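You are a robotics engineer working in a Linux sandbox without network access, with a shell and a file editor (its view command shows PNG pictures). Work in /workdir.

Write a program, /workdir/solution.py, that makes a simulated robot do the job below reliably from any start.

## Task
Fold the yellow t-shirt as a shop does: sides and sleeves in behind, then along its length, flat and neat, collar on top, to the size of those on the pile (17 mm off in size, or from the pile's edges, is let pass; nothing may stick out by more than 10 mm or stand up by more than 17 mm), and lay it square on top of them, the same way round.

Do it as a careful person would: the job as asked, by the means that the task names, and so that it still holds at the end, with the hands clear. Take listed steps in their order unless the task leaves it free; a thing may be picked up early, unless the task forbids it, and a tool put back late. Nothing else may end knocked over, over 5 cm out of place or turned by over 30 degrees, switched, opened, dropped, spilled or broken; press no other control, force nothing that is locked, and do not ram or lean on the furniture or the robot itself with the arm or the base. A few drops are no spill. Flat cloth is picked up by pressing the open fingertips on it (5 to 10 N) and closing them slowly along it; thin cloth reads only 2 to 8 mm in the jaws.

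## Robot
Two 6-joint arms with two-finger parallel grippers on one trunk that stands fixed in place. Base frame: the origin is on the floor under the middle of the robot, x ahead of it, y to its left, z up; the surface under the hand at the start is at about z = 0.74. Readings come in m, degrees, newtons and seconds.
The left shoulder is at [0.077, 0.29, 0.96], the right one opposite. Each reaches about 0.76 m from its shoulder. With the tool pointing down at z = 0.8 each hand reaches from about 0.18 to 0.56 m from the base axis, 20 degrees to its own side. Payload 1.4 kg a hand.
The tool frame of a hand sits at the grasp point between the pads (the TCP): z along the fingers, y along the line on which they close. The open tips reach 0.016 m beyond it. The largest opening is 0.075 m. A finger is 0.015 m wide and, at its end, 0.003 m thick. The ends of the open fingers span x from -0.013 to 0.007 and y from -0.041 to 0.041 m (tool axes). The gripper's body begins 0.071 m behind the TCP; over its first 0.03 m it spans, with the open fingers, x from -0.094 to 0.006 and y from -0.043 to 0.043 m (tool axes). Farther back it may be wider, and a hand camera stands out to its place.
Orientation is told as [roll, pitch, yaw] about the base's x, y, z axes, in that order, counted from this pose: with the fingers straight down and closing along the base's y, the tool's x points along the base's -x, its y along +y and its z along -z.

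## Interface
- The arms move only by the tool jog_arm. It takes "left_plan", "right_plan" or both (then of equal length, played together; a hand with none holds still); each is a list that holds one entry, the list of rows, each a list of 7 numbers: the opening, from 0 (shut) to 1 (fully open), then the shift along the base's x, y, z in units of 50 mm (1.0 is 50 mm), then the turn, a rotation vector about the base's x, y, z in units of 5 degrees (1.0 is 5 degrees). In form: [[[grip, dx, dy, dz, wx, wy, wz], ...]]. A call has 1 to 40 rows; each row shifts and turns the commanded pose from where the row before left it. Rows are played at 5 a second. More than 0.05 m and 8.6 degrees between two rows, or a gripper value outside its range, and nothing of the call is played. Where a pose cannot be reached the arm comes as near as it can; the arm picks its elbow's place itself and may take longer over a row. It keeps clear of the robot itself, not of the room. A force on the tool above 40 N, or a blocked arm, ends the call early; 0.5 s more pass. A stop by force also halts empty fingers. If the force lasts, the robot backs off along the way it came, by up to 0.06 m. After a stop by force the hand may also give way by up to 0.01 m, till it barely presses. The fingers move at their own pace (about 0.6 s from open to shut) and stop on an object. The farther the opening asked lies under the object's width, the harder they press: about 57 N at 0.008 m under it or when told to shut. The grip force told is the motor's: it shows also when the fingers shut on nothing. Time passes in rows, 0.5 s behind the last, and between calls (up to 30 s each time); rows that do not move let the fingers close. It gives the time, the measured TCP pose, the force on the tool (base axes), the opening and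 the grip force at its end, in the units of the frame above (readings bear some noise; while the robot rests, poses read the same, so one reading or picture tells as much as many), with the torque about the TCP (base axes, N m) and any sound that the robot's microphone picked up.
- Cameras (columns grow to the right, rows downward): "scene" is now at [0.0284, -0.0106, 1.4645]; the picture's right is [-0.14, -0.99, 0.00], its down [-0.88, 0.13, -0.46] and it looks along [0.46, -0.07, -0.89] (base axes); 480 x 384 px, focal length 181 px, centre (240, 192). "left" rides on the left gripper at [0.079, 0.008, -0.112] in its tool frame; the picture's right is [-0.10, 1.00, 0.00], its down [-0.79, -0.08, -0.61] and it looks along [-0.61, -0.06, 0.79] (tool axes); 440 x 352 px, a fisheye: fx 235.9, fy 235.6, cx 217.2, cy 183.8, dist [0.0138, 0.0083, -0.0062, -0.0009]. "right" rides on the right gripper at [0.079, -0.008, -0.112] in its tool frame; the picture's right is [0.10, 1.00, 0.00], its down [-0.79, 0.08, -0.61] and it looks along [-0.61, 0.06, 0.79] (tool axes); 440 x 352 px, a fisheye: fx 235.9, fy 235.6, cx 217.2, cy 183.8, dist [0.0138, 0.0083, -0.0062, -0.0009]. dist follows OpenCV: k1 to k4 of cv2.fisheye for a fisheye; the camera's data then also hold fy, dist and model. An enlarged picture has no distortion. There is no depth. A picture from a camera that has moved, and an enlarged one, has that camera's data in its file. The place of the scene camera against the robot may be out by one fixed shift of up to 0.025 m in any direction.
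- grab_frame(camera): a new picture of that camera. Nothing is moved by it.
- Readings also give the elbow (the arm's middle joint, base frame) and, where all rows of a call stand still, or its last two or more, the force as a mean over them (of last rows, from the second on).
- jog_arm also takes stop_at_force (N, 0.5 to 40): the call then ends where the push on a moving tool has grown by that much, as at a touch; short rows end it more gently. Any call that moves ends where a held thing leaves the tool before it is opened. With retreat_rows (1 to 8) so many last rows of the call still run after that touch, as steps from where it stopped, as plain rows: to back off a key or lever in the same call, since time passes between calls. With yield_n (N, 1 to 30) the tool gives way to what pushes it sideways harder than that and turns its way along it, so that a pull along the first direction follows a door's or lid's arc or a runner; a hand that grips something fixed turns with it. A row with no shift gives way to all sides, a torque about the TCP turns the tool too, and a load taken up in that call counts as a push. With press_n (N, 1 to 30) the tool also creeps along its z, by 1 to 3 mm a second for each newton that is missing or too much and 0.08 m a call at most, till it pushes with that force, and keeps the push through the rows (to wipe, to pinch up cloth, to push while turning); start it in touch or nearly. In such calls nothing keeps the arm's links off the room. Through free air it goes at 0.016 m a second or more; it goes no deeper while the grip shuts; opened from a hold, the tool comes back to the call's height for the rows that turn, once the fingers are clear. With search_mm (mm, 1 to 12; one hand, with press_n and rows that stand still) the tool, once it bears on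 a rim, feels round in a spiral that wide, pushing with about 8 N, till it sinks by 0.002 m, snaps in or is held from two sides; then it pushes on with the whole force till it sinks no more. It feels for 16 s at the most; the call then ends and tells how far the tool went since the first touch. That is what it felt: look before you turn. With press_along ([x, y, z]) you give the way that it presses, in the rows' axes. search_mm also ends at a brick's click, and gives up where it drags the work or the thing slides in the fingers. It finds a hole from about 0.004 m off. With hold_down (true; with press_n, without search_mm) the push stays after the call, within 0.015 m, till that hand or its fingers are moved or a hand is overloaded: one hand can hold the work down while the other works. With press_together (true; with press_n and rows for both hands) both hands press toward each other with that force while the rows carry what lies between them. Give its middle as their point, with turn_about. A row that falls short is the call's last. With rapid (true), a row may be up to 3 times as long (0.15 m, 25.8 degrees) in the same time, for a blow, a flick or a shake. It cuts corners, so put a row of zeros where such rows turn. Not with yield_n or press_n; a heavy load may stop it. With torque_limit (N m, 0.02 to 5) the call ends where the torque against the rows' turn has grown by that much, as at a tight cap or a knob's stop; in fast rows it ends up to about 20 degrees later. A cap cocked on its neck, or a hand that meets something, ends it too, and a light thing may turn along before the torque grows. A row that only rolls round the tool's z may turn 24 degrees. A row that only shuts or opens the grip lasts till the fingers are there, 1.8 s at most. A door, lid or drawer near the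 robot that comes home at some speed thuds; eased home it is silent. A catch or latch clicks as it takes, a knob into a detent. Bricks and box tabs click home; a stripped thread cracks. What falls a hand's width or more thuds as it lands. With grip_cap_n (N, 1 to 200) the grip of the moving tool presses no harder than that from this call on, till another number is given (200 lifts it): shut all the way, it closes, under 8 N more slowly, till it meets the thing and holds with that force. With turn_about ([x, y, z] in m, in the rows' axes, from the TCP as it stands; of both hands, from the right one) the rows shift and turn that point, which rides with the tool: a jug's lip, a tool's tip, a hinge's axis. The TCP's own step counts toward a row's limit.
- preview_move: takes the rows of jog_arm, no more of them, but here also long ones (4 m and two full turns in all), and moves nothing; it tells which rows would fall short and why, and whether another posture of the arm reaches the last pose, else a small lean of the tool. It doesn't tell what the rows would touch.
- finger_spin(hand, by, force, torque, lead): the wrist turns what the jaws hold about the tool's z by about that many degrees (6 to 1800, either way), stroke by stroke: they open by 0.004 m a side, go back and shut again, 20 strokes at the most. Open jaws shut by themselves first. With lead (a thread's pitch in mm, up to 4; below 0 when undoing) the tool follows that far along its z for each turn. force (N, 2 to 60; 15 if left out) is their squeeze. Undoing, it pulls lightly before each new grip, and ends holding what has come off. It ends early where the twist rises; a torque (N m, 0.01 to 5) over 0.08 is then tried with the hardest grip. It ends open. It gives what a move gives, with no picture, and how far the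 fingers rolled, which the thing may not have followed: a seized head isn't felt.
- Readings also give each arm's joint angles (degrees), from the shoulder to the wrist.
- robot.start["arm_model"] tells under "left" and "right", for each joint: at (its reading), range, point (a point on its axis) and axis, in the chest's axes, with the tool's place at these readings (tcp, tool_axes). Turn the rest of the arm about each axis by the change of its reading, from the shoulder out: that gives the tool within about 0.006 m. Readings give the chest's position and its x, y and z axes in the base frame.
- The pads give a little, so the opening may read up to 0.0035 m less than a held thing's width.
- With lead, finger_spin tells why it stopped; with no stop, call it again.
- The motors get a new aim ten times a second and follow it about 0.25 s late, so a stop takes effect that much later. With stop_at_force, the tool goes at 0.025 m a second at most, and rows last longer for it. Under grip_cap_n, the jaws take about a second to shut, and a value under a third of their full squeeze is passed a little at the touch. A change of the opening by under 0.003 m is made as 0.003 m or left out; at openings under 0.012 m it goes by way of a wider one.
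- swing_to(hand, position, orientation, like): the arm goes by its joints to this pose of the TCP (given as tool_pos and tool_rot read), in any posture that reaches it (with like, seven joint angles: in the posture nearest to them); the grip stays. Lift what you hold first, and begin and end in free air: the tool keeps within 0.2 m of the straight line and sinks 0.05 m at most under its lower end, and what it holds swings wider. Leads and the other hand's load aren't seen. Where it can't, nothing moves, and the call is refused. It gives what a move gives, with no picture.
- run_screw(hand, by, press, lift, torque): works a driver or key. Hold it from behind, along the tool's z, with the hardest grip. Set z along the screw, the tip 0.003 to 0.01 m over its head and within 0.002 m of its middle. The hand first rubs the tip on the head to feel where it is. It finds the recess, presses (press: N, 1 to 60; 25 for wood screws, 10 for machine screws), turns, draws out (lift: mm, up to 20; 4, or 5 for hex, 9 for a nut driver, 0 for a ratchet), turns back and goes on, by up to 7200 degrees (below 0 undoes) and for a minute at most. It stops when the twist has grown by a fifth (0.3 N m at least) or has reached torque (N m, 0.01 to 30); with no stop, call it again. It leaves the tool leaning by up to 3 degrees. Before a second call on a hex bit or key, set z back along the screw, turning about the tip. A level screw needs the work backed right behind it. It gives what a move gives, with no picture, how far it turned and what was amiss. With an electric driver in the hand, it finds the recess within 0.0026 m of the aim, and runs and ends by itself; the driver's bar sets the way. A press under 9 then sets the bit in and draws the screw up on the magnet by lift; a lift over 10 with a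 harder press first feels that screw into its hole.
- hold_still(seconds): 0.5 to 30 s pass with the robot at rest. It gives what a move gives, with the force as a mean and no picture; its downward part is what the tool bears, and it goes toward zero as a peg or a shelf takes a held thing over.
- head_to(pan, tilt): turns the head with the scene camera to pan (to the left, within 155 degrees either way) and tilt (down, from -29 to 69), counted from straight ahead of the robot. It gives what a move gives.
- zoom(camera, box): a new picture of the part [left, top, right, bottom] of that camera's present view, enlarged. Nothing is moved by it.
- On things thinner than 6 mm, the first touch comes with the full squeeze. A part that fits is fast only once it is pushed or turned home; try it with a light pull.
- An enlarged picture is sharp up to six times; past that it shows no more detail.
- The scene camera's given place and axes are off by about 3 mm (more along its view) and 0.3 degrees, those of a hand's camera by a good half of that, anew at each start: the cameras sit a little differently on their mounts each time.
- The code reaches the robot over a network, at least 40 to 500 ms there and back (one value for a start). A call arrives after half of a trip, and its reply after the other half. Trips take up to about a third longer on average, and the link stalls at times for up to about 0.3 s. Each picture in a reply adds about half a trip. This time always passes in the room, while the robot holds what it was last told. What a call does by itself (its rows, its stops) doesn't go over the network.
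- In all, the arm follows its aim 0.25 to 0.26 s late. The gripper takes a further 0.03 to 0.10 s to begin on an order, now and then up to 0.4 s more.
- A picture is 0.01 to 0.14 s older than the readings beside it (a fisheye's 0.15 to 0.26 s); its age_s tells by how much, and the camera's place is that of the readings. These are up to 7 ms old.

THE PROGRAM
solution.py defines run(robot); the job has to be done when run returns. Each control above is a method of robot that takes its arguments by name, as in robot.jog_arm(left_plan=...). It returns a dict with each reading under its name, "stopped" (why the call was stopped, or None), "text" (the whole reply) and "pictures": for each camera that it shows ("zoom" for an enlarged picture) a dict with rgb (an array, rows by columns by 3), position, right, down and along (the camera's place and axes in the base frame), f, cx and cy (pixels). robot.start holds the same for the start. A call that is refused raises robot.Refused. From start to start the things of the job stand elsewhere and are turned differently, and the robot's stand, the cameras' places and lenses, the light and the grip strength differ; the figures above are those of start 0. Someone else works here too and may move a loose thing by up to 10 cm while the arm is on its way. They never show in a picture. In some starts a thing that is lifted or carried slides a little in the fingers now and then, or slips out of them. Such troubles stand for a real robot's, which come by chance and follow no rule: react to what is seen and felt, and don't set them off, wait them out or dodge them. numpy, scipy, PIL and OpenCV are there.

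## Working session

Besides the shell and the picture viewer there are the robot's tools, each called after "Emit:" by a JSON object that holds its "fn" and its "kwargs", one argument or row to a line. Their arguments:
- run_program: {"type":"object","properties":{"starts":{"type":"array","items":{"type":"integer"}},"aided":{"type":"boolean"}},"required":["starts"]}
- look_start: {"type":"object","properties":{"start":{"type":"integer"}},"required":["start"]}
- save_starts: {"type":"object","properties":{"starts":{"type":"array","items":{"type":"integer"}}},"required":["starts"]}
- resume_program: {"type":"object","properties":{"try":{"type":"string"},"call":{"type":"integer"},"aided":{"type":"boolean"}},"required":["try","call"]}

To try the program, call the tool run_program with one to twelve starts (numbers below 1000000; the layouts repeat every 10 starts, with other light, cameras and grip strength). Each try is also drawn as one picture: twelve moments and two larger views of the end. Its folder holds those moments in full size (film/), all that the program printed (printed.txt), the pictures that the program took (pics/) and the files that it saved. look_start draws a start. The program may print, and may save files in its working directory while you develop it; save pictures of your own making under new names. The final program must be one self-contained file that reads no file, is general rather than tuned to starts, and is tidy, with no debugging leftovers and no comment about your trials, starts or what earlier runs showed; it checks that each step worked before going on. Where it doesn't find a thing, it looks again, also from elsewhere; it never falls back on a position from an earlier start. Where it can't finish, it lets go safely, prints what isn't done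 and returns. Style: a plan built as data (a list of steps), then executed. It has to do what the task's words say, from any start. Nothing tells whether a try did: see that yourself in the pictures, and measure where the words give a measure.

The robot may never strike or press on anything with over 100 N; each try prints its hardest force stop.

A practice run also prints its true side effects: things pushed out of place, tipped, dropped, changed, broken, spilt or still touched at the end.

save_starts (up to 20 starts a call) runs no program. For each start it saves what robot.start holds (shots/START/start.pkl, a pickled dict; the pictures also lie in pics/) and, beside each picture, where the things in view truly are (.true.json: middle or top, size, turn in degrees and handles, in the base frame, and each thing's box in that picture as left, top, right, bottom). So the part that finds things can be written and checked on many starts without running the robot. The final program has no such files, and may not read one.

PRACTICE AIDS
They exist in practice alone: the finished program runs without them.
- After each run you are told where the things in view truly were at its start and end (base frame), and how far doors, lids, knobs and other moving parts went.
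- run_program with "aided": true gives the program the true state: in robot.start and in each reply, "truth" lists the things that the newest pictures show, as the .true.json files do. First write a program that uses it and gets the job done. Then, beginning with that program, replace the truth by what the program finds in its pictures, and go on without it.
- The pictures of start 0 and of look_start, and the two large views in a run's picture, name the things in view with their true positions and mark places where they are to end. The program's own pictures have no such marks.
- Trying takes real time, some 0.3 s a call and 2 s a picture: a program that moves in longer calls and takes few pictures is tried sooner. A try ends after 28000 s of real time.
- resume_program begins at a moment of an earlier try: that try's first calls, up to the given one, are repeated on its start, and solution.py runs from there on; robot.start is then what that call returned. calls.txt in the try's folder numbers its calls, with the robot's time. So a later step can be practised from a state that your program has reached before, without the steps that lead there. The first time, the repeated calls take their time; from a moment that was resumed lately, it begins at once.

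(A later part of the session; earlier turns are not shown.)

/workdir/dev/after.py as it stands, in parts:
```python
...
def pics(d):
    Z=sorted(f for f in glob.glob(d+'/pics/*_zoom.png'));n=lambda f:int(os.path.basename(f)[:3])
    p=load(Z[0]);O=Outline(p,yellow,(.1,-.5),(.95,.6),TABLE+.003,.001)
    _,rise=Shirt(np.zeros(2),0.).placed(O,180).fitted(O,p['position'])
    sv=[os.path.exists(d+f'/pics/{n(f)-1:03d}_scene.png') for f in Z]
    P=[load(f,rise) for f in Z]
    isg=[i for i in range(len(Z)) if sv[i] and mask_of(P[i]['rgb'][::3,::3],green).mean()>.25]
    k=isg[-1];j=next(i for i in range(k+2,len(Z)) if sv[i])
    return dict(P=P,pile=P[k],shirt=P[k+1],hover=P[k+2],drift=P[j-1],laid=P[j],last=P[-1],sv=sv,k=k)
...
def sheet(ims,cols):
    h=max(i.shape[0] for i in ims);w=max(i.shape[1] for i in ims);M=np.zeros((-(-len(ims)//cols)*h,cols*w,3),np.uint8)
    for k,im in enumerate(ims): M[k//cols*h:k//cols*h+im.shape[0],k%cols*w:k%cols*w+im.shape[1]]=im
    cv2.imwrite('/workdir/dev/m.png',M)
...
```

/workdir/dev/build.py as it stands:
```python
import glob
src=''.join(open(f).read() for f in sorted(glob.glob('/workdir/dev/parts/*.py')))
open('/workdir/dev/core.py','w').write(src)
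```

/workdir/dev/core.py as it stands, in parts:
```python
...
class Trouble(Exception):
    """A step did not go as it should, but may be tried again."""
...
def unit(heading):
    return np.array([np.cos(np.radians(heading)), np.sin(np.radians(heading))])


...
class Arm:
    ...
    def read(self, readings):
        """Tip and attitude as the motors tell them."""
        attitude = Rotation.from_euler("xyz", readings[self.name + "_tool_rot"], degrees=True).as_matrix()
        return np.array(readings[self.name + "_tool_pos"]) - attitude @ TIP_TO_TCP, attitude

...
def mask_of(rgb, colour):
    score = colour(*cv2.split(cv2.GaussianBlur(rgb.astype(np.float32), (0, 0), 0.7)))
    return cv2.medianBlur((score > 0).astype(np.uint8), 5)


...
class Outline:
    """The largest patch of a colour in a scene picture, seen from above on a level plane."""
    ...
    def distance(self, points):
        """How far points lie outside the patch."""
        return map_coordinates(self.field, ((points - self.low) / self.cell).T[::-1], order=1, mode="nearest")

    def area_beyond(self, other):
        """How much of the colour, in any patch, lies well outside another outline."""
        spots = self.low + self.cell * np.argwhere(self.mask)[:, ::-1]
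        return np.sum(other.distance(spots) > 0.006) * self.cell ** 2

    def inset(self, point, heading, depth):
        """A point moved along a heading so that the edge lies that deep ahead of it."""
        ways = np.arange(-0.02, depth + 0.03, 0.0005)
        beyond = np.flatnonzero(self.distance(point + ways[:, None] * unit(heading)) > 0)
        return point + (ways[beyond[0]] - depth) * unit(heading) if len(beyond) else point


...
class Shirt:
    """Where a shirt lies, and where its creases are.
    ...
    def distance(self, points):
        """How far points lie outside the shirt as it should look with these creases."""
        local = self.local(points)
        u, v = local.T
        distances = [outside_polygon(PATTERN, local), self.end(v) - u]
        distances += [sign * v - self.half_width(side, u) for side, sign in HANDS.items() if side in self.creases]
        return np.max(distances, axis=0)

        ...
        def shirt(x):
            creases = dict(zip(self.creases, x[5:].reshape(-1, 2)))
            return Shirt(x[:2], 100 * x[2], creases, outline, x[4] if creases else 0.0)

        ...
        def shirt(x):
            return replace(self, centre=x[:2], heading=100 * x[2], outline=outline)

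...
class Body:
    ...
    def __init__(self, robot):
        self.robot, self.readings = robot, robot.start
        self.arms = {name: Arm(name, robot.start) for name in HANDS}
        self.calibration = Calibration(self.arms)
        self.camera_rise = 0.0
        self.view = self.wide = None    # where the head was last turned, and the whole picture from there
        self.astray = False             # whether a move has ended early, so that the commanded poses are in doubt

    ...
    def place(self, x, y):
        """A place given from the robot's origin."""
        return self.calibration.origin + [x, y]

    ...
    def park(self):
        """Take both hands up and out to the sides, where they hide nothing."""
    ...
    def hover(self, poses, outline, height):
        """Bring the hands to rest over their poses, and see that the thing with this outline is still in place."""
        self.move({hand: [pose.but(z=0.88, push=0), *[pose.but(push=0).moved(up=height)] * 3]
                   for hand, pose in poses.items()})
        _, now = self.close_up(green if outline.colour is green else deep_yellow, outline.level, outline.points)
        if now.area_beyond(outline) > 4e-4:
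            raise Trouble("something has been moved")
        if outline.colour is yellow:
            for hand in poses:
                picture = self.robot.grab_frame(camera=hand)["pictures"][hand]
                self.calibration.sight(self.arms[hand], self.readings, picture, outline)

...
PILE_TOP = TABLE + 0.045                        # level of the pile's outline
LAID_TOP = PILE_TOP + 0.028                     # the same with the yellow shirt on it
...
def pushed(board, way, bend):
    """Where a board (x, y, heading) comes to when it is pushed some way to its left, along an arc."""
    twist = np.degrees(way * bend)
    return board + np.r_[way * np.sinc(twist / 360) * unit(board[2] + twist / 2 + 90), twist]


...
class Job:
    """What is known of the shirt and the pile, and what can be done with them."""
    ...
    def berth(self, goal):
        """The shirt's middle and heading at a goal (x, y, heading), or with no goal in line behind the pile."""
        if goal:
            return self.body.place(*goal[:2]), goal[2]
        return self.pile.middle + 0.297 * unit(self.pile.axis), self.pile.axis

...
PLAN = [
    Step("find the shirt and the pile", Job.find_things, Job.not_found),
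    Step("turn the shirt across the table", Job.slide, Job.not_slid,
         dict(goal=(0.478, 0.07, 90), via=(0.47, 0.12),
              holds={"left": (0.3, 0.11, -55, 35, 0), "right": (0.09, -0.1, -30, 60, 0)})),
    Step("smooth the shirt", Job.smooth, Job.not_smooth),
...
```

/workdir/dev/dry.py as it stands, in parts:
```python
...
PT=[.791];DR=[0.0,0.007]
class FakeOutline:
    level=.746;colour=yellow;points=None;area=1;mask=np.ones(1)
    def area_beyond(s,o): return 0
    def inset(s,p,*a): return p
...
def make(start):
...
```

View /workdir/runs/060_start1273/film.png

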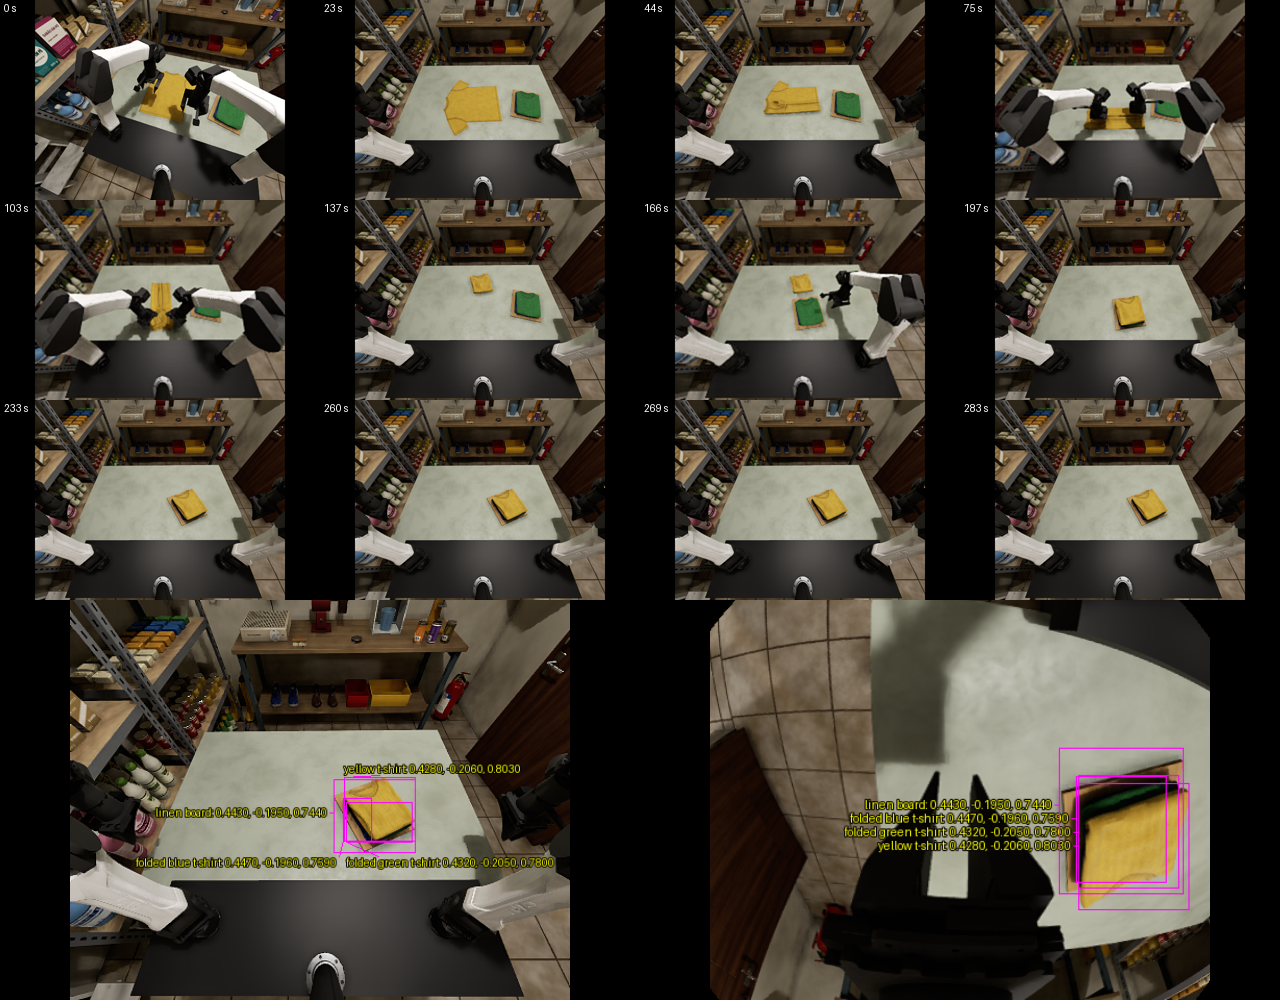

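```bash
cd /workdir; cat > dev/alarm.py <<'E'
import sys;sys.path.insert(0,'/workdir/dev')
from after import *
d='runs/060_start1273';S=pics(d);P={os.path.basename(p['file'])[:3]:p for p in S['P']}
ims=[]
for a,b in(('144','146'),('176','178')):
    c=np.array([.43,-.2])
    O=Outline(P[a],deep_yellow,c-.2,c+.2,LAID_TOP,.001);N=Outline(P[b],deep_yellow,c-.2,c+.2,LAID_TOP,.001)
    print(N.area_beyond(O)*1e4,O.area_beyond(O)*1e4)
    for o in O,N:
        ims.append(o.rgb[...,::-1].copy());ims.append(np.dstack([o.mask*255,o.patch*255,o.mask*255]))
    sp=N.mask.astype(bool)&(O.field>.006);print(np.percentile(N.rgb[sp],[10,50,90],axis=0),np.percentile(N.rgb[N.patch>0],[10,50,90],axis=0))
sheet(ims,4)
E
python dev/alarm.py
```

```text
4.93 4.97
[[156. 117.  36.]
 [171. 131.  45.]
 [182. 142.  56.]] [[147. 110.  34.]
 [175. 134.  46.]
 [186. 145.  54.]]
4.86 4.869999999999999
[[157. 118.  36.]
 [172. 131.  45.]
 [182. 141.  56.]] [[146. 109.  34.]
 [175. 134.  46.]
 [186. 145.  54.]]
```

View /workdir/dev/m.png

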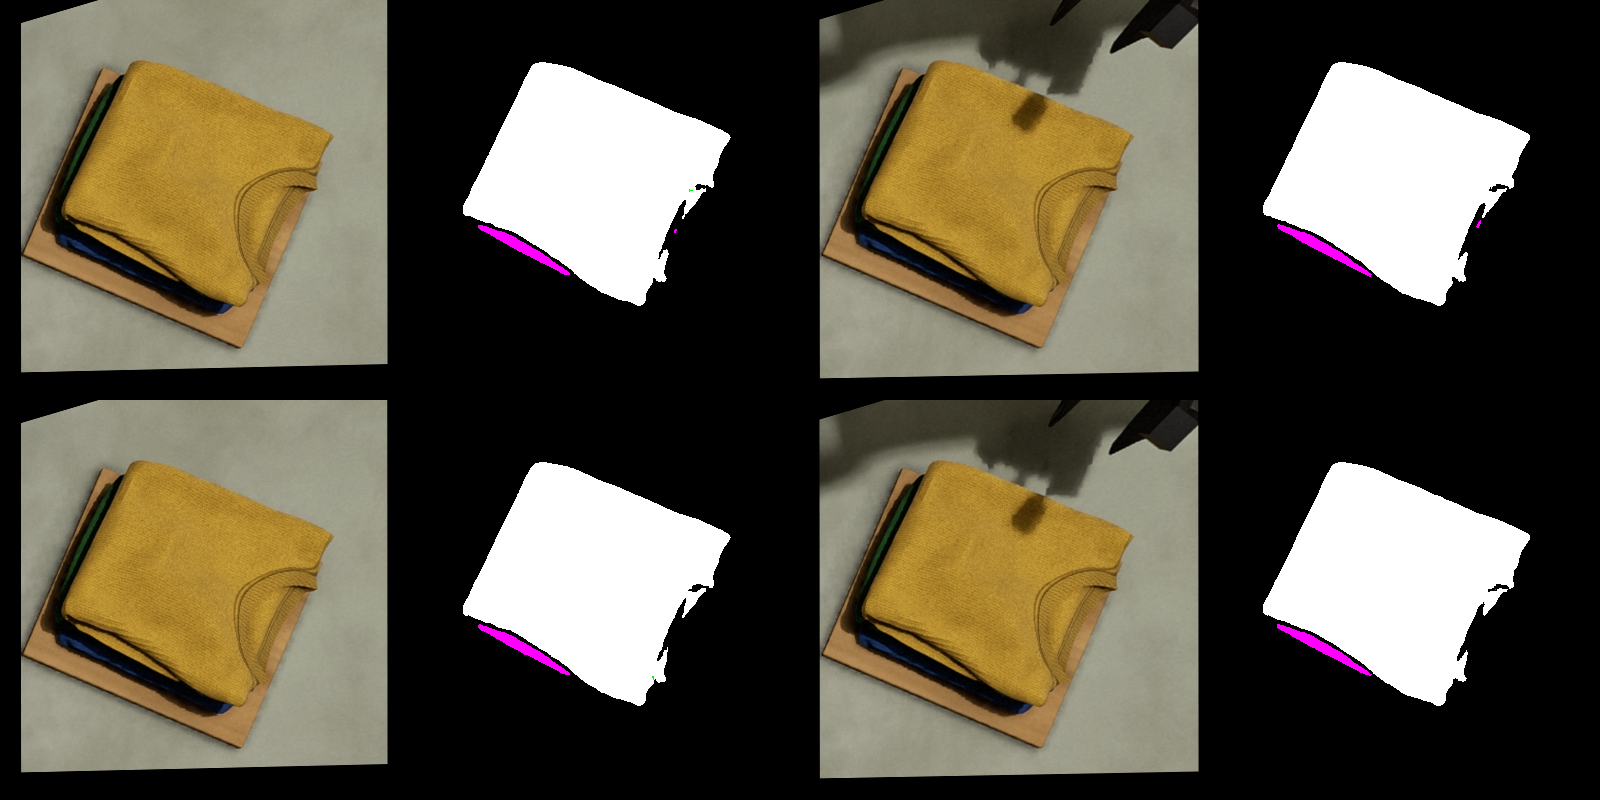

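```bash
cd /workdir; python dev/after.py laid 'runs/060*'
```

```text
060 1260 edges n/f/r/l [ 4. -8. -2. -1.] LW [212. 183.] seat [-2. -1. -1.] before LW [227. 185. 222.] at [308.  20.  -0.]
060 1261 edges n/f/r/l [ -5. -12.  -3.   9.] LW [215. 193.] seat [-9. -1.  2.] before LW [229. 190. 220.] at [299.  22.   0.]
060 1262 edges n/f/r/l [ -8. -11.  -3.   6.] LW [220. 190.] seat [-11.  -0.   1.] before LW [226. 184. 224.] at [301.   5.  -1.]
060 1263 edges n/f/r/l [-2. -8. -1.  2.] LW [221. 184.] seat [-6. -1.  1.] before LW [228. 184. 223.] at [298.  -2.   1.]
060 1264 edges n/f/r/l [-1. -8. -2.  3.] LW [215. 187.] seat [-5.  1. -0.] before LW [232. 185. 223.] at [305.  20.   6.]
060 1265 edges n/f/r/l [ -6. -14.  -2.  -6.] LW [214. 179.] seat [-10.  -4.   1.] before LW [232. 177. 224.] at [300.   7.  -0.]
060 1266 edges n/f/r/l [-8. -9. -4.  2.] LW [221. 188.] seat [-8. -1.  0.] before LW [226. 185. 222.] at [311.  -5.  -0.]
060 1267 edges n/f/r/l [ 4. -1. -2.  0.] LW [218. 183.] seat [ 2. -0. -0.] before LW [220. 179. 217.] at [293.  -0.  -0.]
060 1268 edges n/f/r/l [ -6. -12.   1.   0.] LW [214. 180.] seat [-9.  0.  1.] before LW [221. 179. 219.] at [297.   3.  -3.]
060 1269 edges n/f/r/l [ 3.  0. -5.  4.] LW [220. 190.] seat [ 2. -2.  0.] before LW [230. 185. 225.] at [296.   7.  -0.]
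060 1273 edges n/f/r/l [ -2.  -9. -10.   2.] LW [219. 195.] seat [-4. -2. -1.] before LW [226. 183. 223.] at [300.   2.   1.]
060 1279 edges n/f/r/l [-7. -7. -7.  9.] LW [224. 198.] seat [-5.  0.  0.] before LW [236. 193. 229.] at [297.   8.   2.]
[ -2.8  -8.2  -3.3   2.6 217.8 187.6  -5.4  -0.9   0.4 227.8 183.9 222.6 300.4   7.2   0.4]
[4.4 4.1 2.9 3.9 3.6 5.7 4.  1.1 0.8 4.4 4.3 2.9 5.  8.5 2.1]
```

View /workdir/dev/m.png

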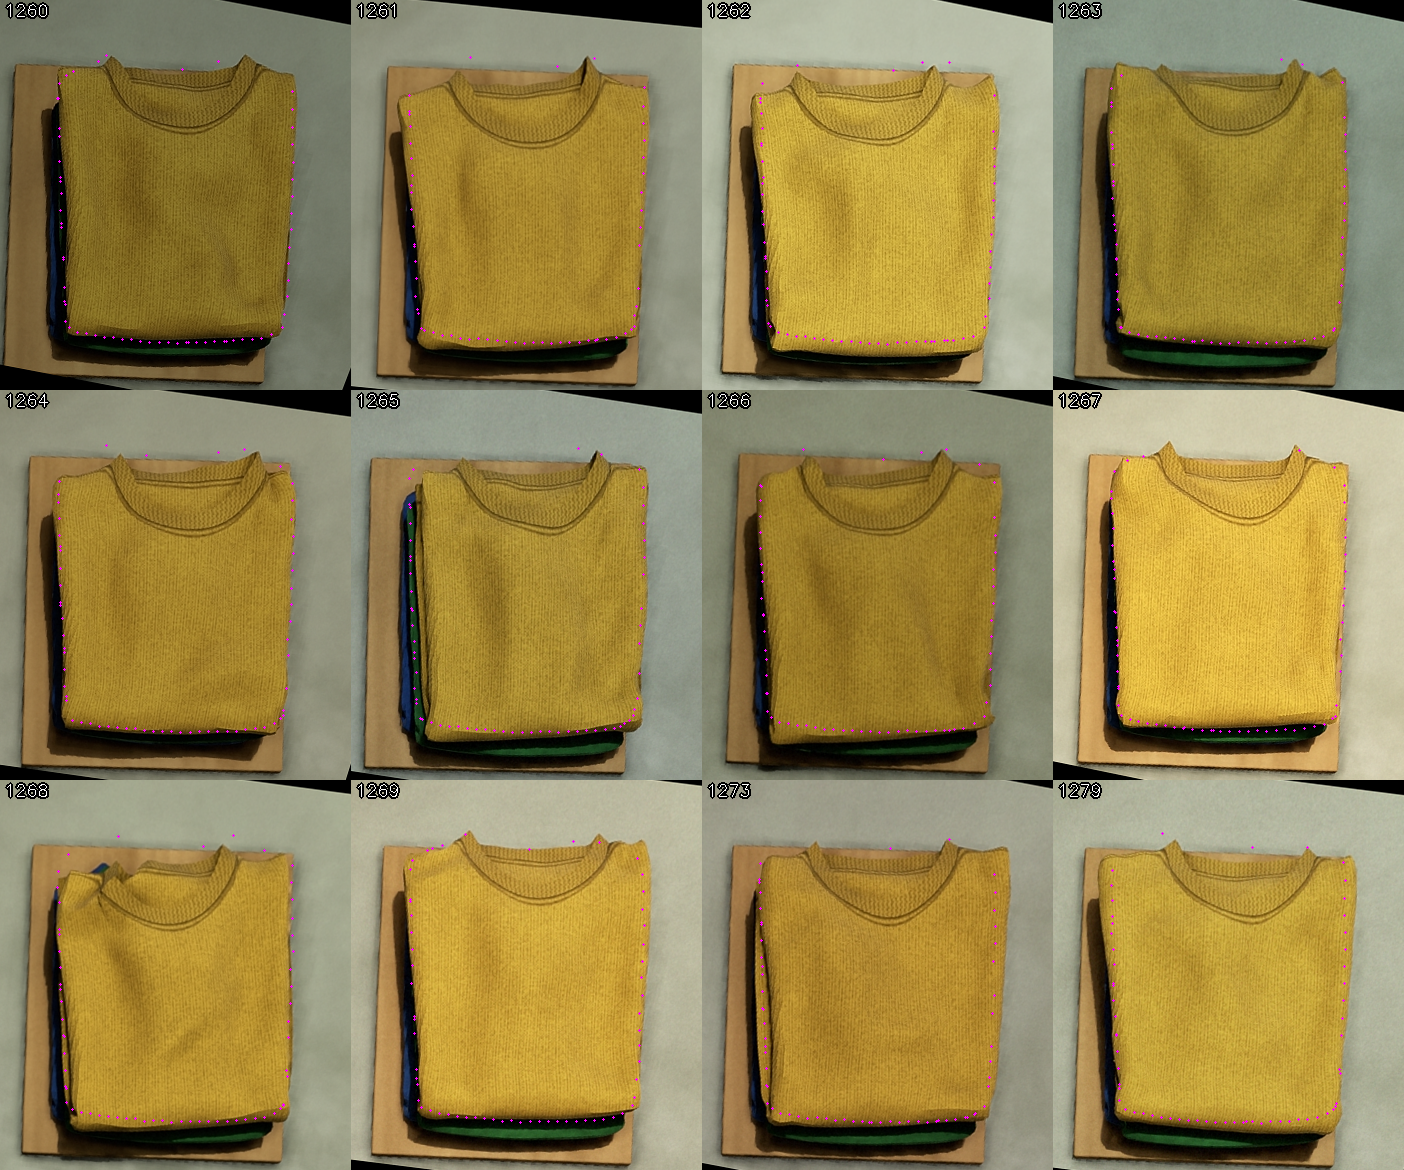

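```bash
cd /workdir; cat > dev/seq.py <<'E'
import sys;sys.path.insert(0,'/workdir/dev')
from after import *
d=sys.argv[1];a,b=map(int,sys.argv[2:4])
F=[f for f in sorted(glob.glob(d+'/pics/*_zoom.png')) if a<=int(os.path.basename(f)[:3])<=b]
ims=[]
for f in F:
    im=cv2.imread(f);s=400/max(im.shape[:2]);im=cv2.resize(im,None,fx=s,fy=s,interpolation=cv2.INTER_AREA);cv2.putText(im,os.path.basename(f)[:3],(4,16),0,.6,(255,255,255),2);ims.append(im)
print([os.path.basename(f)[:3] for f in sorted(glob.glob(d+'/pics/*_zoom.png'))]);sheet(ims,5)
E
python dev/seq.py runs/060_start1268 55 170
```

```text
['004', '006', '008', '011', '018', '021', '028', '030', '035', '042', '044', '052', '055', '059', '066', '069', '076', '078', '083', '090', '092', '099', '101', '103', '108', '110', '112', '117', '119', '126', '128', '130', '132', '138', '143', '145', '150', '152', '154', '159', '161', '163', '168']
```

View /workdir/dev/m.png

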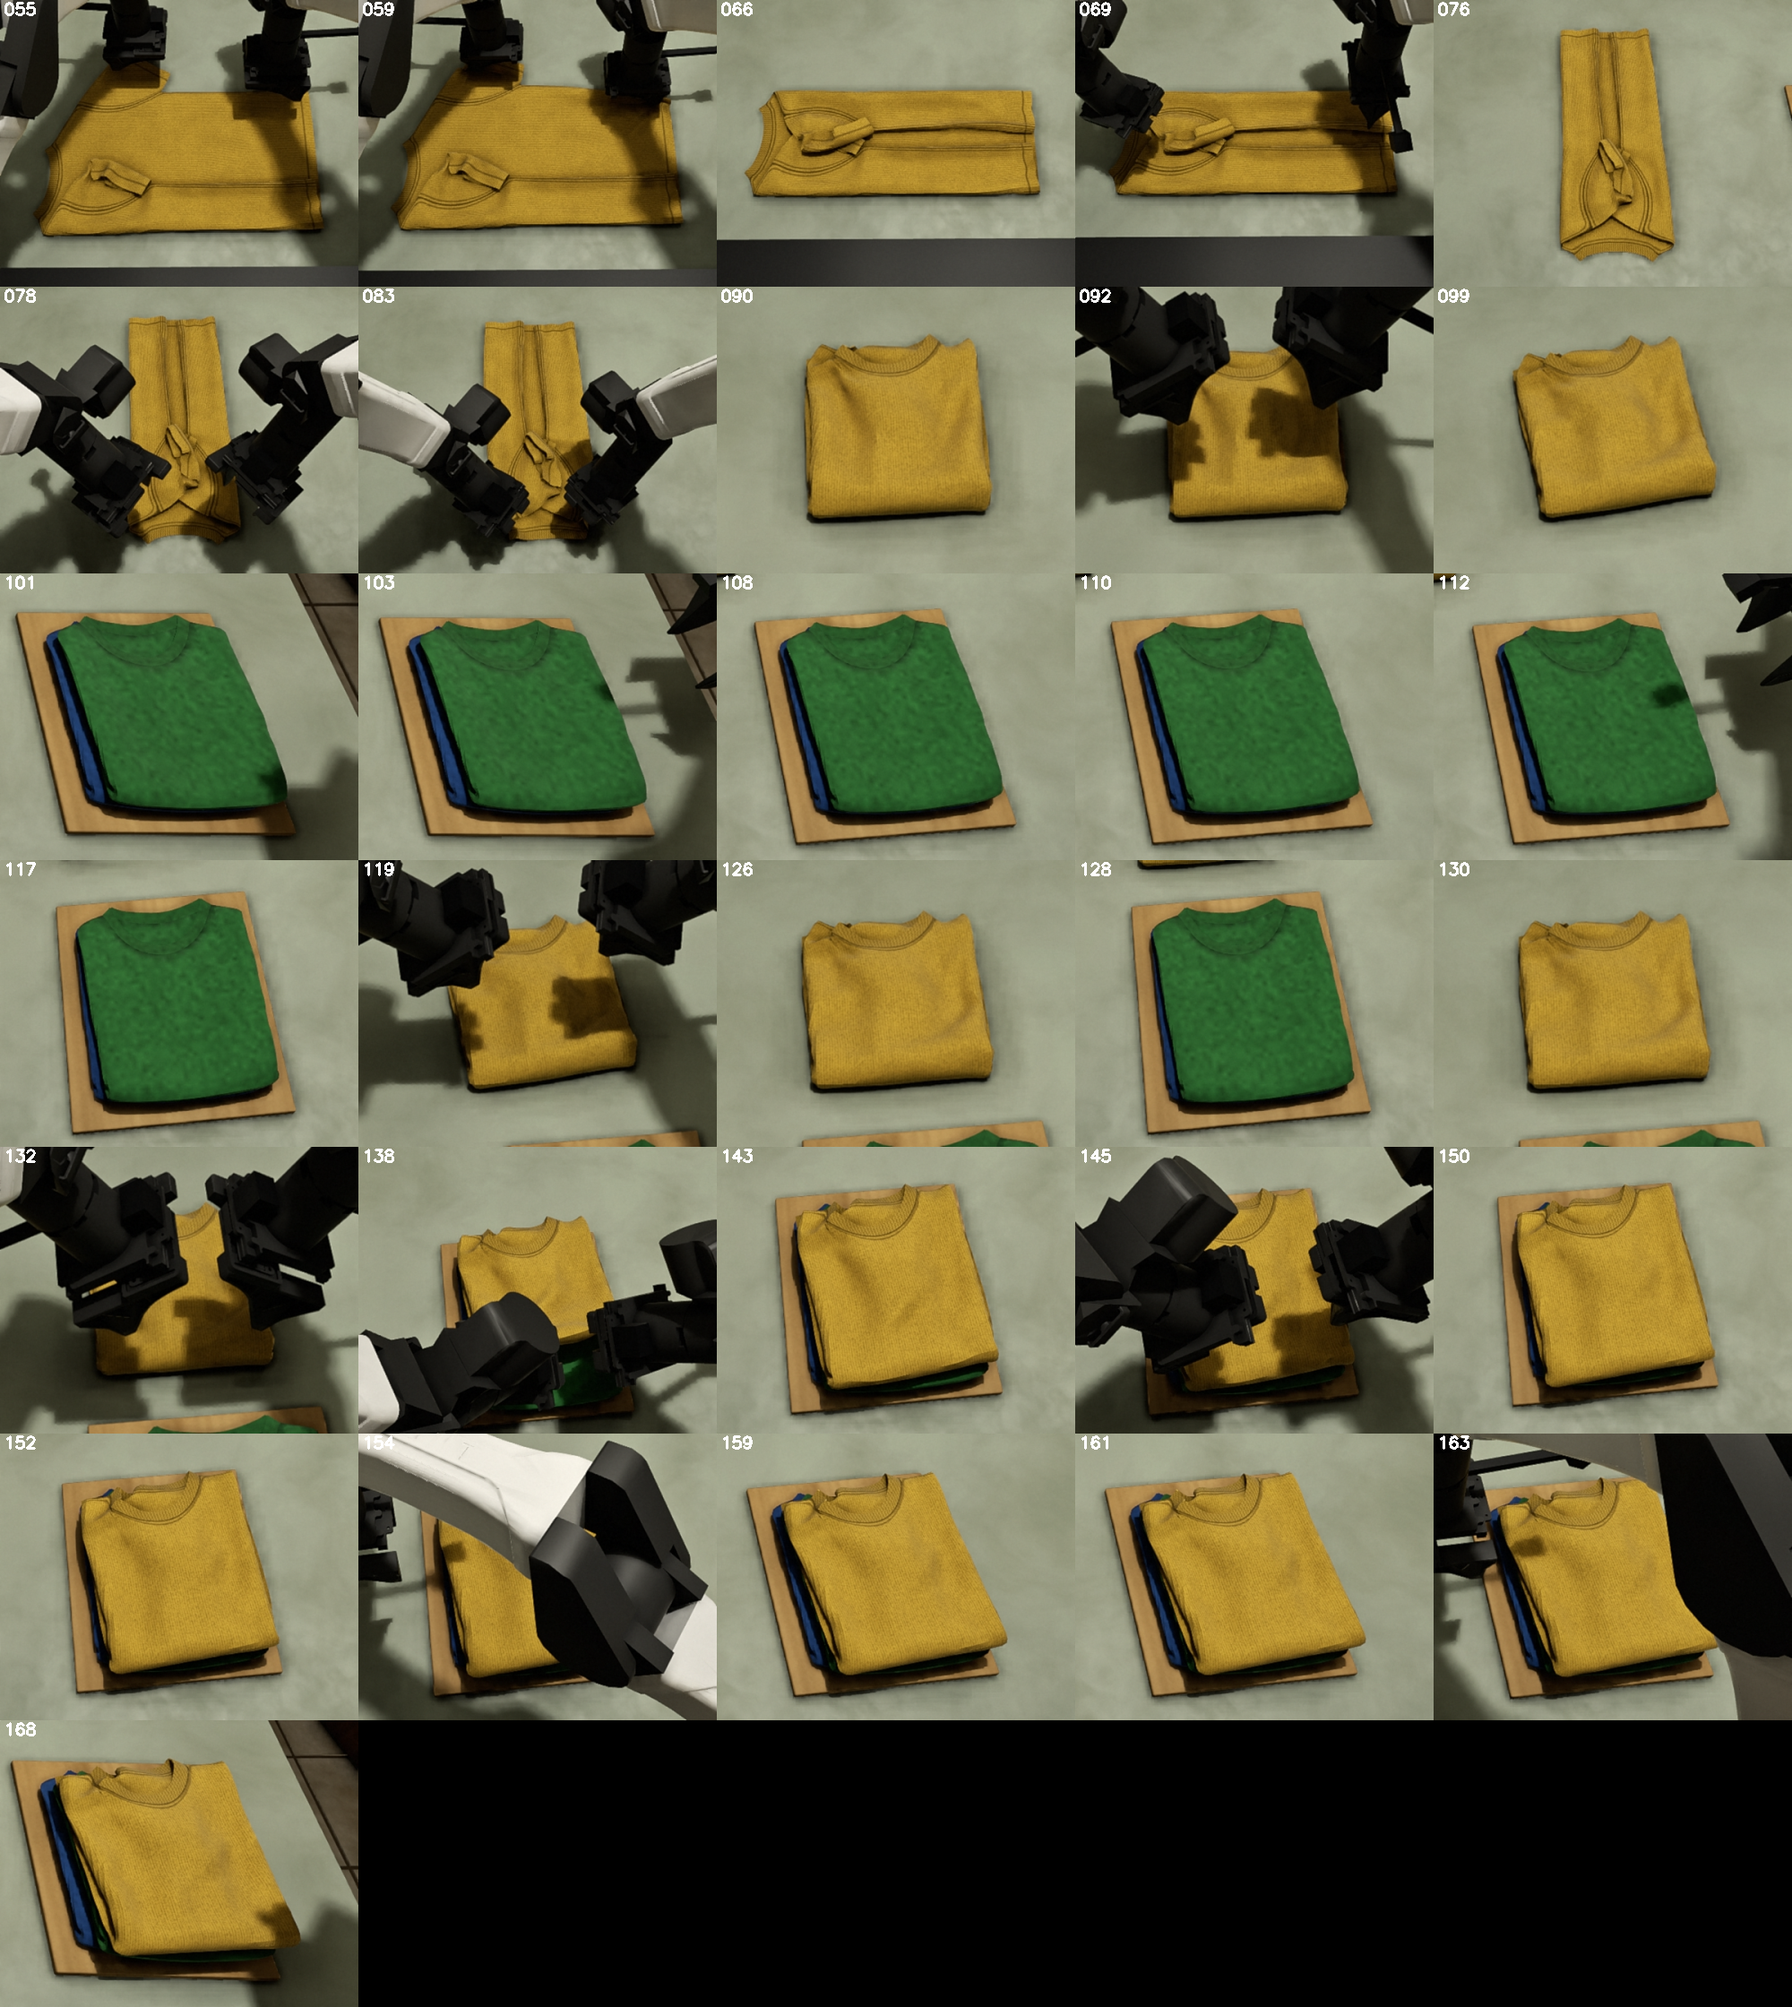

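```bash
cd /workdir; python - <<'E'
p='dev/parts/c_see.py';s=open(p).read()
old=s[s.index('    def area_beyond(self, other):'):s.index('    def inset(self')]
new='''    def has_left(self, other):
        """Whether the colour, in any patch, now shows well away from where it did in another outline's picture."""
        before = cv2.dilate(other.mask | other.patch, cv2.getStructuringElement(cv2.MORPH_ELLIPSE, (13, 13)))
        spots = np.argwhere(self.mask) + (self.low - other.low)[::-1] / self.cell
        return np.sum(map_coordinates(before, spots.T, order=0) == 0) * self.cell ** 2 > 4e-4

'''
s=s.replace(old,new);open(p,'w').write(s)
p='dev/parts/e_body.py';s=open(p).read()
s=s.replace('''        if now.area_beyond(outline) > 4e-4:
            raise Trouble("something has been moved")
''','''        moved = now.has_left(outline) and (self.alarm is None or now.has_left(self.alarm))
        self.alarm = now if moved else None
        if moved:
            raise Trouble("something has been moved")
''')
s=s.replace('''        self.astray = False             # whether''','''        self.alarm = None               # the outline that last told of a moved thing; seen again, it tells nothing new
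        self.astray = False             # whether''')
open(p,'w').write(s)
p='dev/dry.py';s=open(p).read()
s=s.replace("def area_beyond(s,o): return 0","def has_left(s,o): return False");open(p,'w').write(s)
E
python dev/build.py; awk 'length>120' dev/core.py
cat > dev/alarm.py <<'E'
import sys;sys.path.insert(0,'/workdir/dev')
from after import *
from multiprocessing import Pool
def area(a,b):
    before=cv2.dilate(b.mask|b.patch,cv2.getStructuringElement(cv2.MORPH_ELLIPSE,(13,13)))
    spots=np.argwhere(a.mask)+(a.low-b.low)[::-1]/a.cell
    return np.sum(map_coordinates(before,spots.T,order=0)==0)*a.cell**2*1e4
def cen(p,lv):
    h,w=p['rgb'].shape[:2];r=p['along']+(w/2-p['cx'])/p['f']*p['right']+(h/2-p['cy'])/p['f']*p['down'];return (p['position']+r*(lv-p['position'][2])/r[2])[:2]
def one(d):
    S=pics(d);P,sv=S['P'],S['sv'];out=[]
    for i in range(1,len(P)):
        if sv[i-1] and not sv[i]:
            g=mask_of(P[i-1]['rgb'][::3,::3],green).mean()>.25;laid=i>S['k']+3
            col=green if g else deep_yellow if laid else yellow;lv=PILE_TOP if g else LAID_TOP if laid else .748
            c=cen(P[i-1],lv);O=Outline(P[i-1],col,c-.36,c+.36,lv,.001);lo,hi=O.points.min(0)-.07,O.points.max(0)+.07
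            O=Outline(P[i-1],col,lo-.003,hi+.01,lv,.001);N=Outline(P[i],green if g else deep_yellow,lo,hi,lv,.001)
            sh=[]
            for s in([.012,0],[0,.012],[-.012,0],[0,-.012]):
                M=Outline({**P[i],'position':P[i]['position']+[*s,0]},N.colour,lo,hi,lv,.001);sh.append(M.has_left(O))
            out.append((round(area(N,O),1),sum(sh)))
    return out
D=sorted(sum((glob.glob(a) for a in sys.argv[1:]),[]))
for d,o in zip(D,Pool(8).map(one,D)): print(d[5:],[float(a) for a,b in o],''.join(str(b) for a,b in o))
E
time python dev/alarm.py 'runs/060*' 'runs/059*' 'runs/057*'
```

```text
057_start1220 [0.0, 0.0, 0.0, 0.0, 0.0, 0.0, 0.0, 0.0, 0.0, 0.0, 0.0, 0.0, 0.0] 1434233440012
057_start1221 [0.0, 0.0, 0.0, 0.0, 0.0, 0.0, 0.0, 0.0, 0.0, 0.0, 0.0, 0.0, 0.0, 0.0, 0.0] 044424343440212
057_start1222 [0.0, 0.0, 0.0, 0.0, 0.0, 0.0, 0.0, 0.0, 0.0, 0.0, 0.0, 0.0, 0.0, 0.0] 04434232040023
057_start1223 [0.0, 0.0, 0.0, 0.0, 0.0, 0.0, 0.0, 0.0, 0.0, 0.0, 0.0, 0.0, 0.0] 0433231440111
057_start1224 [0.0, 0.0, 0.0, 0.0, 0.0, 0.0, 0.0, 0.0, 0.0, 0.0, 0.0, 0.0, 0.0, 0.0] 04332324410113
057_start1225 [0.0, 0.0, 0.0, 0.0, 0.0, 0.0, 0.0, 0.0, 0.0, 0.0, 0.0, 0.0, 0.0, 0.0, 0.0] 044444231440113
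057_start1226 [0.0, 0.0, 0.0, 0.0, 0.0, 0.0, 0.0, 0.0, 0.0, 0.0, 0.0, 0.0, 0.0] 0434243441212
057_start1227 [0.0, 0.0, 0.0, 0.0, 0.0, 0.0, 0.0, 0.0, 0.0, 0.0, 0.0, 0.0, 0.0, 0.0, 0.0, 0.0] 0434231034301121
057_start1228 [0.0, 0.0, 0.0, 0.0, 0.0, 0.0, 0.0, 0.0, 0.0, 0.0, 0.0, 0.0, 0.0, 0.0] 04444243440223
057_start1229 [0.0, 0.0, 0.0, 0.0, 0.0, 0.0, 0.0, 0.0, 0.0, 0.0, 0.0, 0.0, 0.0, 0.0, 0.0] 044443430400313
057_start1231 [0.0, 0.0, 0.0, 0.0, 0.0, 0.0, 0.0, 0.0, 0.0, 0.0, 0.0, 0.0, 0.0, 0.0, 0.0] 044323144400113
057_start1236 [0.0, 0.0, 0.0, 0.0, 0.0, 0.0, 0.0, 0.0, 0.0, 0.0, 0.0, 0.0, 0.0] 0433231440012
059_start1240 [0.0, 0.0, 0.0, 0.0, 0.0, 0.0, 0.0, 0.0, 0.0, 0.0, 0.0, 0.0, 0.0] 1434243440212
059_start1241 [0.0, 0.0, 0.0, 0.0, 0.0, 0.0, 0.0, 0.0, 0.0, 0.0, 0.0, 0.0, 0.0, 0.0, 0.0] 043423144410313
059_start1242 [0.0, 0.0, 0.0, 0.0, 0.0, 0.0, 0.0, 0.0, 0.0, 0.0, 0.0, 0.0, 0.0] 0444232440213
059_start1243 [0.0, 0.0, 0.0, 0.0, 0.0, 0.0, 0.0, 0.0, 0.0, 0.0, 0.0, 0.0, 0.0] 0434233440211
059_start1244 [0.0, 0.0, 0.0, 0.0, 0.0, 0.0, 0.0, 0.0, 0.0, 0.0, 0.0, 0.0, 0.0] 0434233440112
059_start1245 [0.0, 0.0, 0.0, 0.0, 0.0, 0.0, 0.0, 0.0, 0.0, 0.0, 0.0, 0.0, 0.0, 0.0, 0.0] 044444243440313
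059_start1246 [0.0, 0.0, 0.0, 0.0, 0.0, 0.0, 0.0, 0.0, 0.0, 0.0, 0.0, 0.0, 0.0, 0.0] 04332324401242
059_start1247 [0.0, 0.0, 0.0, 0.0, 0.0, 0.0, 0.0, 0.0, 0.0, 0.0, 0.0, 0.0, 0.0, 0.0, 0.0, 0.0, 0.0] 04442434344131242
059_start1248 [0.0, 0.0, 0.0, 0.0, 0.0, 0.0, 0.0, 0.0, 0.0, 0.0, 0.0, 0.0, 0.0, 0.0] 04333231440123
059_start1249 [0.0, 0.0, 0.0, 0.0, 0.0, 0.0, 0.0, 0.0, 0.0, 0.0, 0.0, 0.0, 0.0, 0.0, 0.0, 0.0] 0444442440410323
059_start1252 [0.0, 0.0, 0.0, 0.0, 0.0, 0.0, 0.0, 0.0, 0.0, 0.0, 0.0, 0.0, 0.0, 0.0] 04444231440012
059_start1258 [0.0, 0.0, 0.0, 0.0, 0.0, 0.0, 0.0, 0.0, 0.0, 0.0, 0.0, 0.0, 0.0, 0.0] 04434232440213
060_start1260 [0.0, 0.0, 0.0, 0.0, 0.0, 0.0, 0.0, 0.0, 0.0, 0.0, 0.0, 0.0, 0.0] 1433231440112
060_start1261 [0.0, 0.0, 0.0, 0.0, 0.0, 0.0, 0.0, 0.0, 0.0, 0.0, 0.0, 0.0, 0.0, 0.0, 0.0, 0.0] 0443323144401122
060_start1262 [0.0, 0.0, 0.0, 0.0, 0.0, 0.0, 0.0, 0.0, 0.0, 0.0, 0.0, 0.0, 0.0, 0.0, 0.0] 044434333441312
060_start1263 [0.0, 0.0, 0.0, 0.0, 0.0, 0.0, 0.0, 0.0, 0.0, 0.0, 0.0, 0.0, 0.0] 0443232440111
060_start1264 [0.0, 0.0, 0.0, 0.0, 0.0, 0.0, 0.0, 0.0, 0.0, 0.0, 0.0, 0.0, 0.0] 0433231440121
060_start1265 [0.0, 0.0, 0.0, 0.0, 0.0, 0.0, 0.0, 0.0, 0.0, 0.0, 0.0, 0.0, 0.0, 0.0, 0.0] 043423244400113
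060_start1266 [0.0, 0.0, 0.0, 0.0, 0.0, 0.0, 0.0, 0.0, 0.0, 0.0, 0.0, 0.0, 0.0] 0433231440112
060_start1267 [0.0, 0.0, 0.0, 0.0, 0.0, 0.0, 0.0, 0.0, 0.0, 0.0, 0.0, 0.0, 0.0, 0.0, 0.0, 0.0, 0.0] 04442444344031242
060_start1268 [0.0, 0.0, 0.0, 0.0, 0.0, 0.0, 0.0, 0.0, 0.0, 0.0, 0.0, 0.0, 0.0, 0.0, 0.0] 043442314400023
060_start1269 [0.0, 0.0, 0.0, 0.0, 0.0, 0.0, 0.0, 0.0, 0.0, 0.0, 0.0, 0.0, 0.0, 0.0, 0.0, 0.0, 0.0] 04444342330400213
060_start1273 [0.0, 0.0, 0.0, 0.0, 0.0, 0.0, 0.0, 0.0, 0.0, 0.0, 0.0, 0.0, 0.0, 0.0, 0.0, 0.0, 0.0] 04332324401144444
060_start1279 [0.0, 0.0, 0.0, 0.0, 0.0, 0.0, 0.0, 0.0, 0.0, 0.0, 0.0, 0.0, 0.0, 0.0, 0.0] 044443340410324
real	1m50.627s
user	3m4.973s
sys	0m18.840s
```

```bash
cd /workdir; cat > dev/wide.py <<'E'
import sys;sys.path.insert(0,'/workdir/dev')
from dry import *
from multiprocessing import Pool
def one(seed):
    rng=np.random.default_rng(seed);job,f=make(seed%10);job.verbose=False
    sm=np.array([rng.uniform(.44,.58),rng.uniform(-.05,.15)]);sh=rng.uniform(-30,30)
    pm=np.array([rng.uniform(.39,.54),rng.uniform(-.47,-.34)]);ph=rng.uniform(-34,34)
    o=job.shirt.outline;job.shirt=Shirt(sm-.006*unit(sh),sh,outline=o)
    job.pile=replace(job.pile,heading=ph);job.pile=replace(job.pile,centre=job.pile.centre+pm-job.pile.middle)
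    def board(p): return np.array([p.middle+a*unit(p.axis)+c*unit(p.axis+90) for a in np.linspace(-.125,.135,8) for c in np.linspace(-.105,.115,8)])
    g0=job.shirt.distance(board(job.pile)).min()
    if g0<.02: return None
    out=f'{seed} shirt {(sm*1e3).round()} {sh:.0f} pile {(pm*1e3).round()} {ph:.0f} gap0 {g0*1e3:.0f}';W={};job.body.park();bad=[]
    rub=job.rub
    for i,st in enumerate(PLAN[1:],1):
        job.worst={}
        if st.action is Job.smooth: continue
        try:
            if i==1:
                s0=job.shirt;m,h=job.berth(st.settings['goal']);tw=h-s0.axis
                stops=[np.r_[s0.middle,0],np.r_[job.body.place(*st.settings['via']),.45*tw],np.r_[m,tw+7]]
                g=min(replace(s0,centre=x[:2],heading=sh+x[2]).distance(board(job.pile)).min() for a,b in zip(stops,stops[1:]) for x in np.linspace(a,b,15))
                if g<.015: bad.append(f'turn gap {g*1e3:.0f}')
            st.action(job,**st.settings)
            if st.action is Job.push_pile:
                for _ in range(8):
                    if st.fault(job,**st.settings): st.action(job,**st.settings)
                gap=min(job.shirt.distance(np.array([pushed(b,w*t,k)[:2]+a*unit(pushed(b,w*t,k)[2])+c*unit(pushed(b,w*t,k)[2]+90) for t in np.linspace(0,1,20) for a in(-.125,.135) for c in (-.105,0,.115)])).min() for b,w,k in job.pushes)
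                if i==9 and gap<.012: bad.append(f'push gap {gap*1e3:.0f}')
                if len(job.pushes)>3: bad.append(f'{i} pushes {len(job.pushes)}')
                if st.fault(job,**st.settings): bad.append(f'{i} FAULT')
                job.pushes=[]
            job.fake_after(st)
        except Trouble as e: bad.append(f'{i} TROUBLE {e}');break
        for k,v in job.worst.items():
            if 'lean' in k:
                if v<(-45 if i in(1,6) else -16 if i in(9,13) else -32): bad.append(f'{i} {k} {v:.0f}')
            elif v<(3 if 'J' in k else 8): bad.append(f'{i} {k} {v:.0f}')
    PT[0]=.791
    return out+' | '+'; '.join(bad) if bad else ''
R=Pool(10).map(one,range(int(sys.argv[1])))
print(sum(r is not None for r in R),'layouts',sum(bool(r) for r in R),'with notes');print('\n'.join(r for r in R if r))
E
time python dev/wide.py 150
```

```text
multiprocessing.pool.RemoteTraceback: 
"""
Traceback (most recent call last):
  File "/workdir/dev/core.py", line 587, in move
    plans = self.rows(waypoints)
  File "/workdir/dev/core.py", line 579, in rows
    rows = {hand: self.arms[hand].row(pose) for hand, pose in zip(paths, poses)}
                  ~~~~~~~~~~~~~~~~~~~^^^^^^
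  File "/workdir/dev/dry.py", line 82, in row
    r=old(p);rec[h].append((a.q.copy(),np.degrees(Rotation.from_matrix(a.forward(a.q)[1]@p.attitude.T).magnitude())));return r
  File "/workdir/dev/core.py", line 213, in row
    q = self.reach(np.array(pose[:3]) - self.offset, unturn @ pose.attitude) - self.joint_error
        ~~~~~~~~~~^^^^^^^^^^^^^^^^^^^^^^^^^^^^^^^^^^^^^^^^^^^^^^^^^^^^^^^^^^
  File "/workdir/dev/core.py", line 182, in reach
    raise Trouble(f"the {self.name} hand cannot reach {np.round(tip, 2)}")
core.Trouble: the right hand cannot reach [ 0.82 -0.55  0.88]

During handling of the above exception, another exception occurred:

Traceback (most recent call last):
  File "/workdir/dev/wide.py", line 27, in one
    if st.fault(job,**st.settings): st.action(job,**st.settings)
                                    ~~~~~~~~~^^^^^^^^^^^^^^^^^^^
  File "/workdir/dev/core.py", line 1016, in push_pile
    self.body.hover({"right": before}, pile.outline, 0.1)
    ~~~~~~~~~~~~~~~^^^^^^^^^^^^^^^^^^^^^^^^^^^^^^^^^^^^^^
  File "/workdir/dev/core.py", line 619, in hover
    self.move({hand: [pose.but(z=0.88, push=0), *[pose.but(push=0).moved(up=height)] * 3]
    ~~~~~~~~~^^^^^^^^^^^^^^^^^^^^^^^^^^^^^^^^^^^^^^^^^^^^^^^^^^^^^^^^^^^^^^^^^^^^^^^^^^^^
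  File "/workdir/dev/dry.py", line 87, in move
    old(w,*a,**k);A=job.body.arms;M={}
    ~~~^^^^^^^^^^
  File "/workdir/dev/core.py", line 594, in move
    self.readings, self.astray = self.robot.hold_still(seconds=0.5), True
                                 ^^^^^^^^^^^^^^^^^^^^^
AttributeError: 'Fake' object has no attribute 'hold_still'
"""

The above exception was the direct cause of the following exception:

Traceback (most recent call last):
  File "/workdir/dev/wide.py", line 41, in <module>
    R=Pool(10).map(one,range(int(sys.argv[1])))
AttributeError: 'Fake' object has no attribute 'hold_still'

real	6m0.110s
user	11m6.095s
sys	0m2.183s
```

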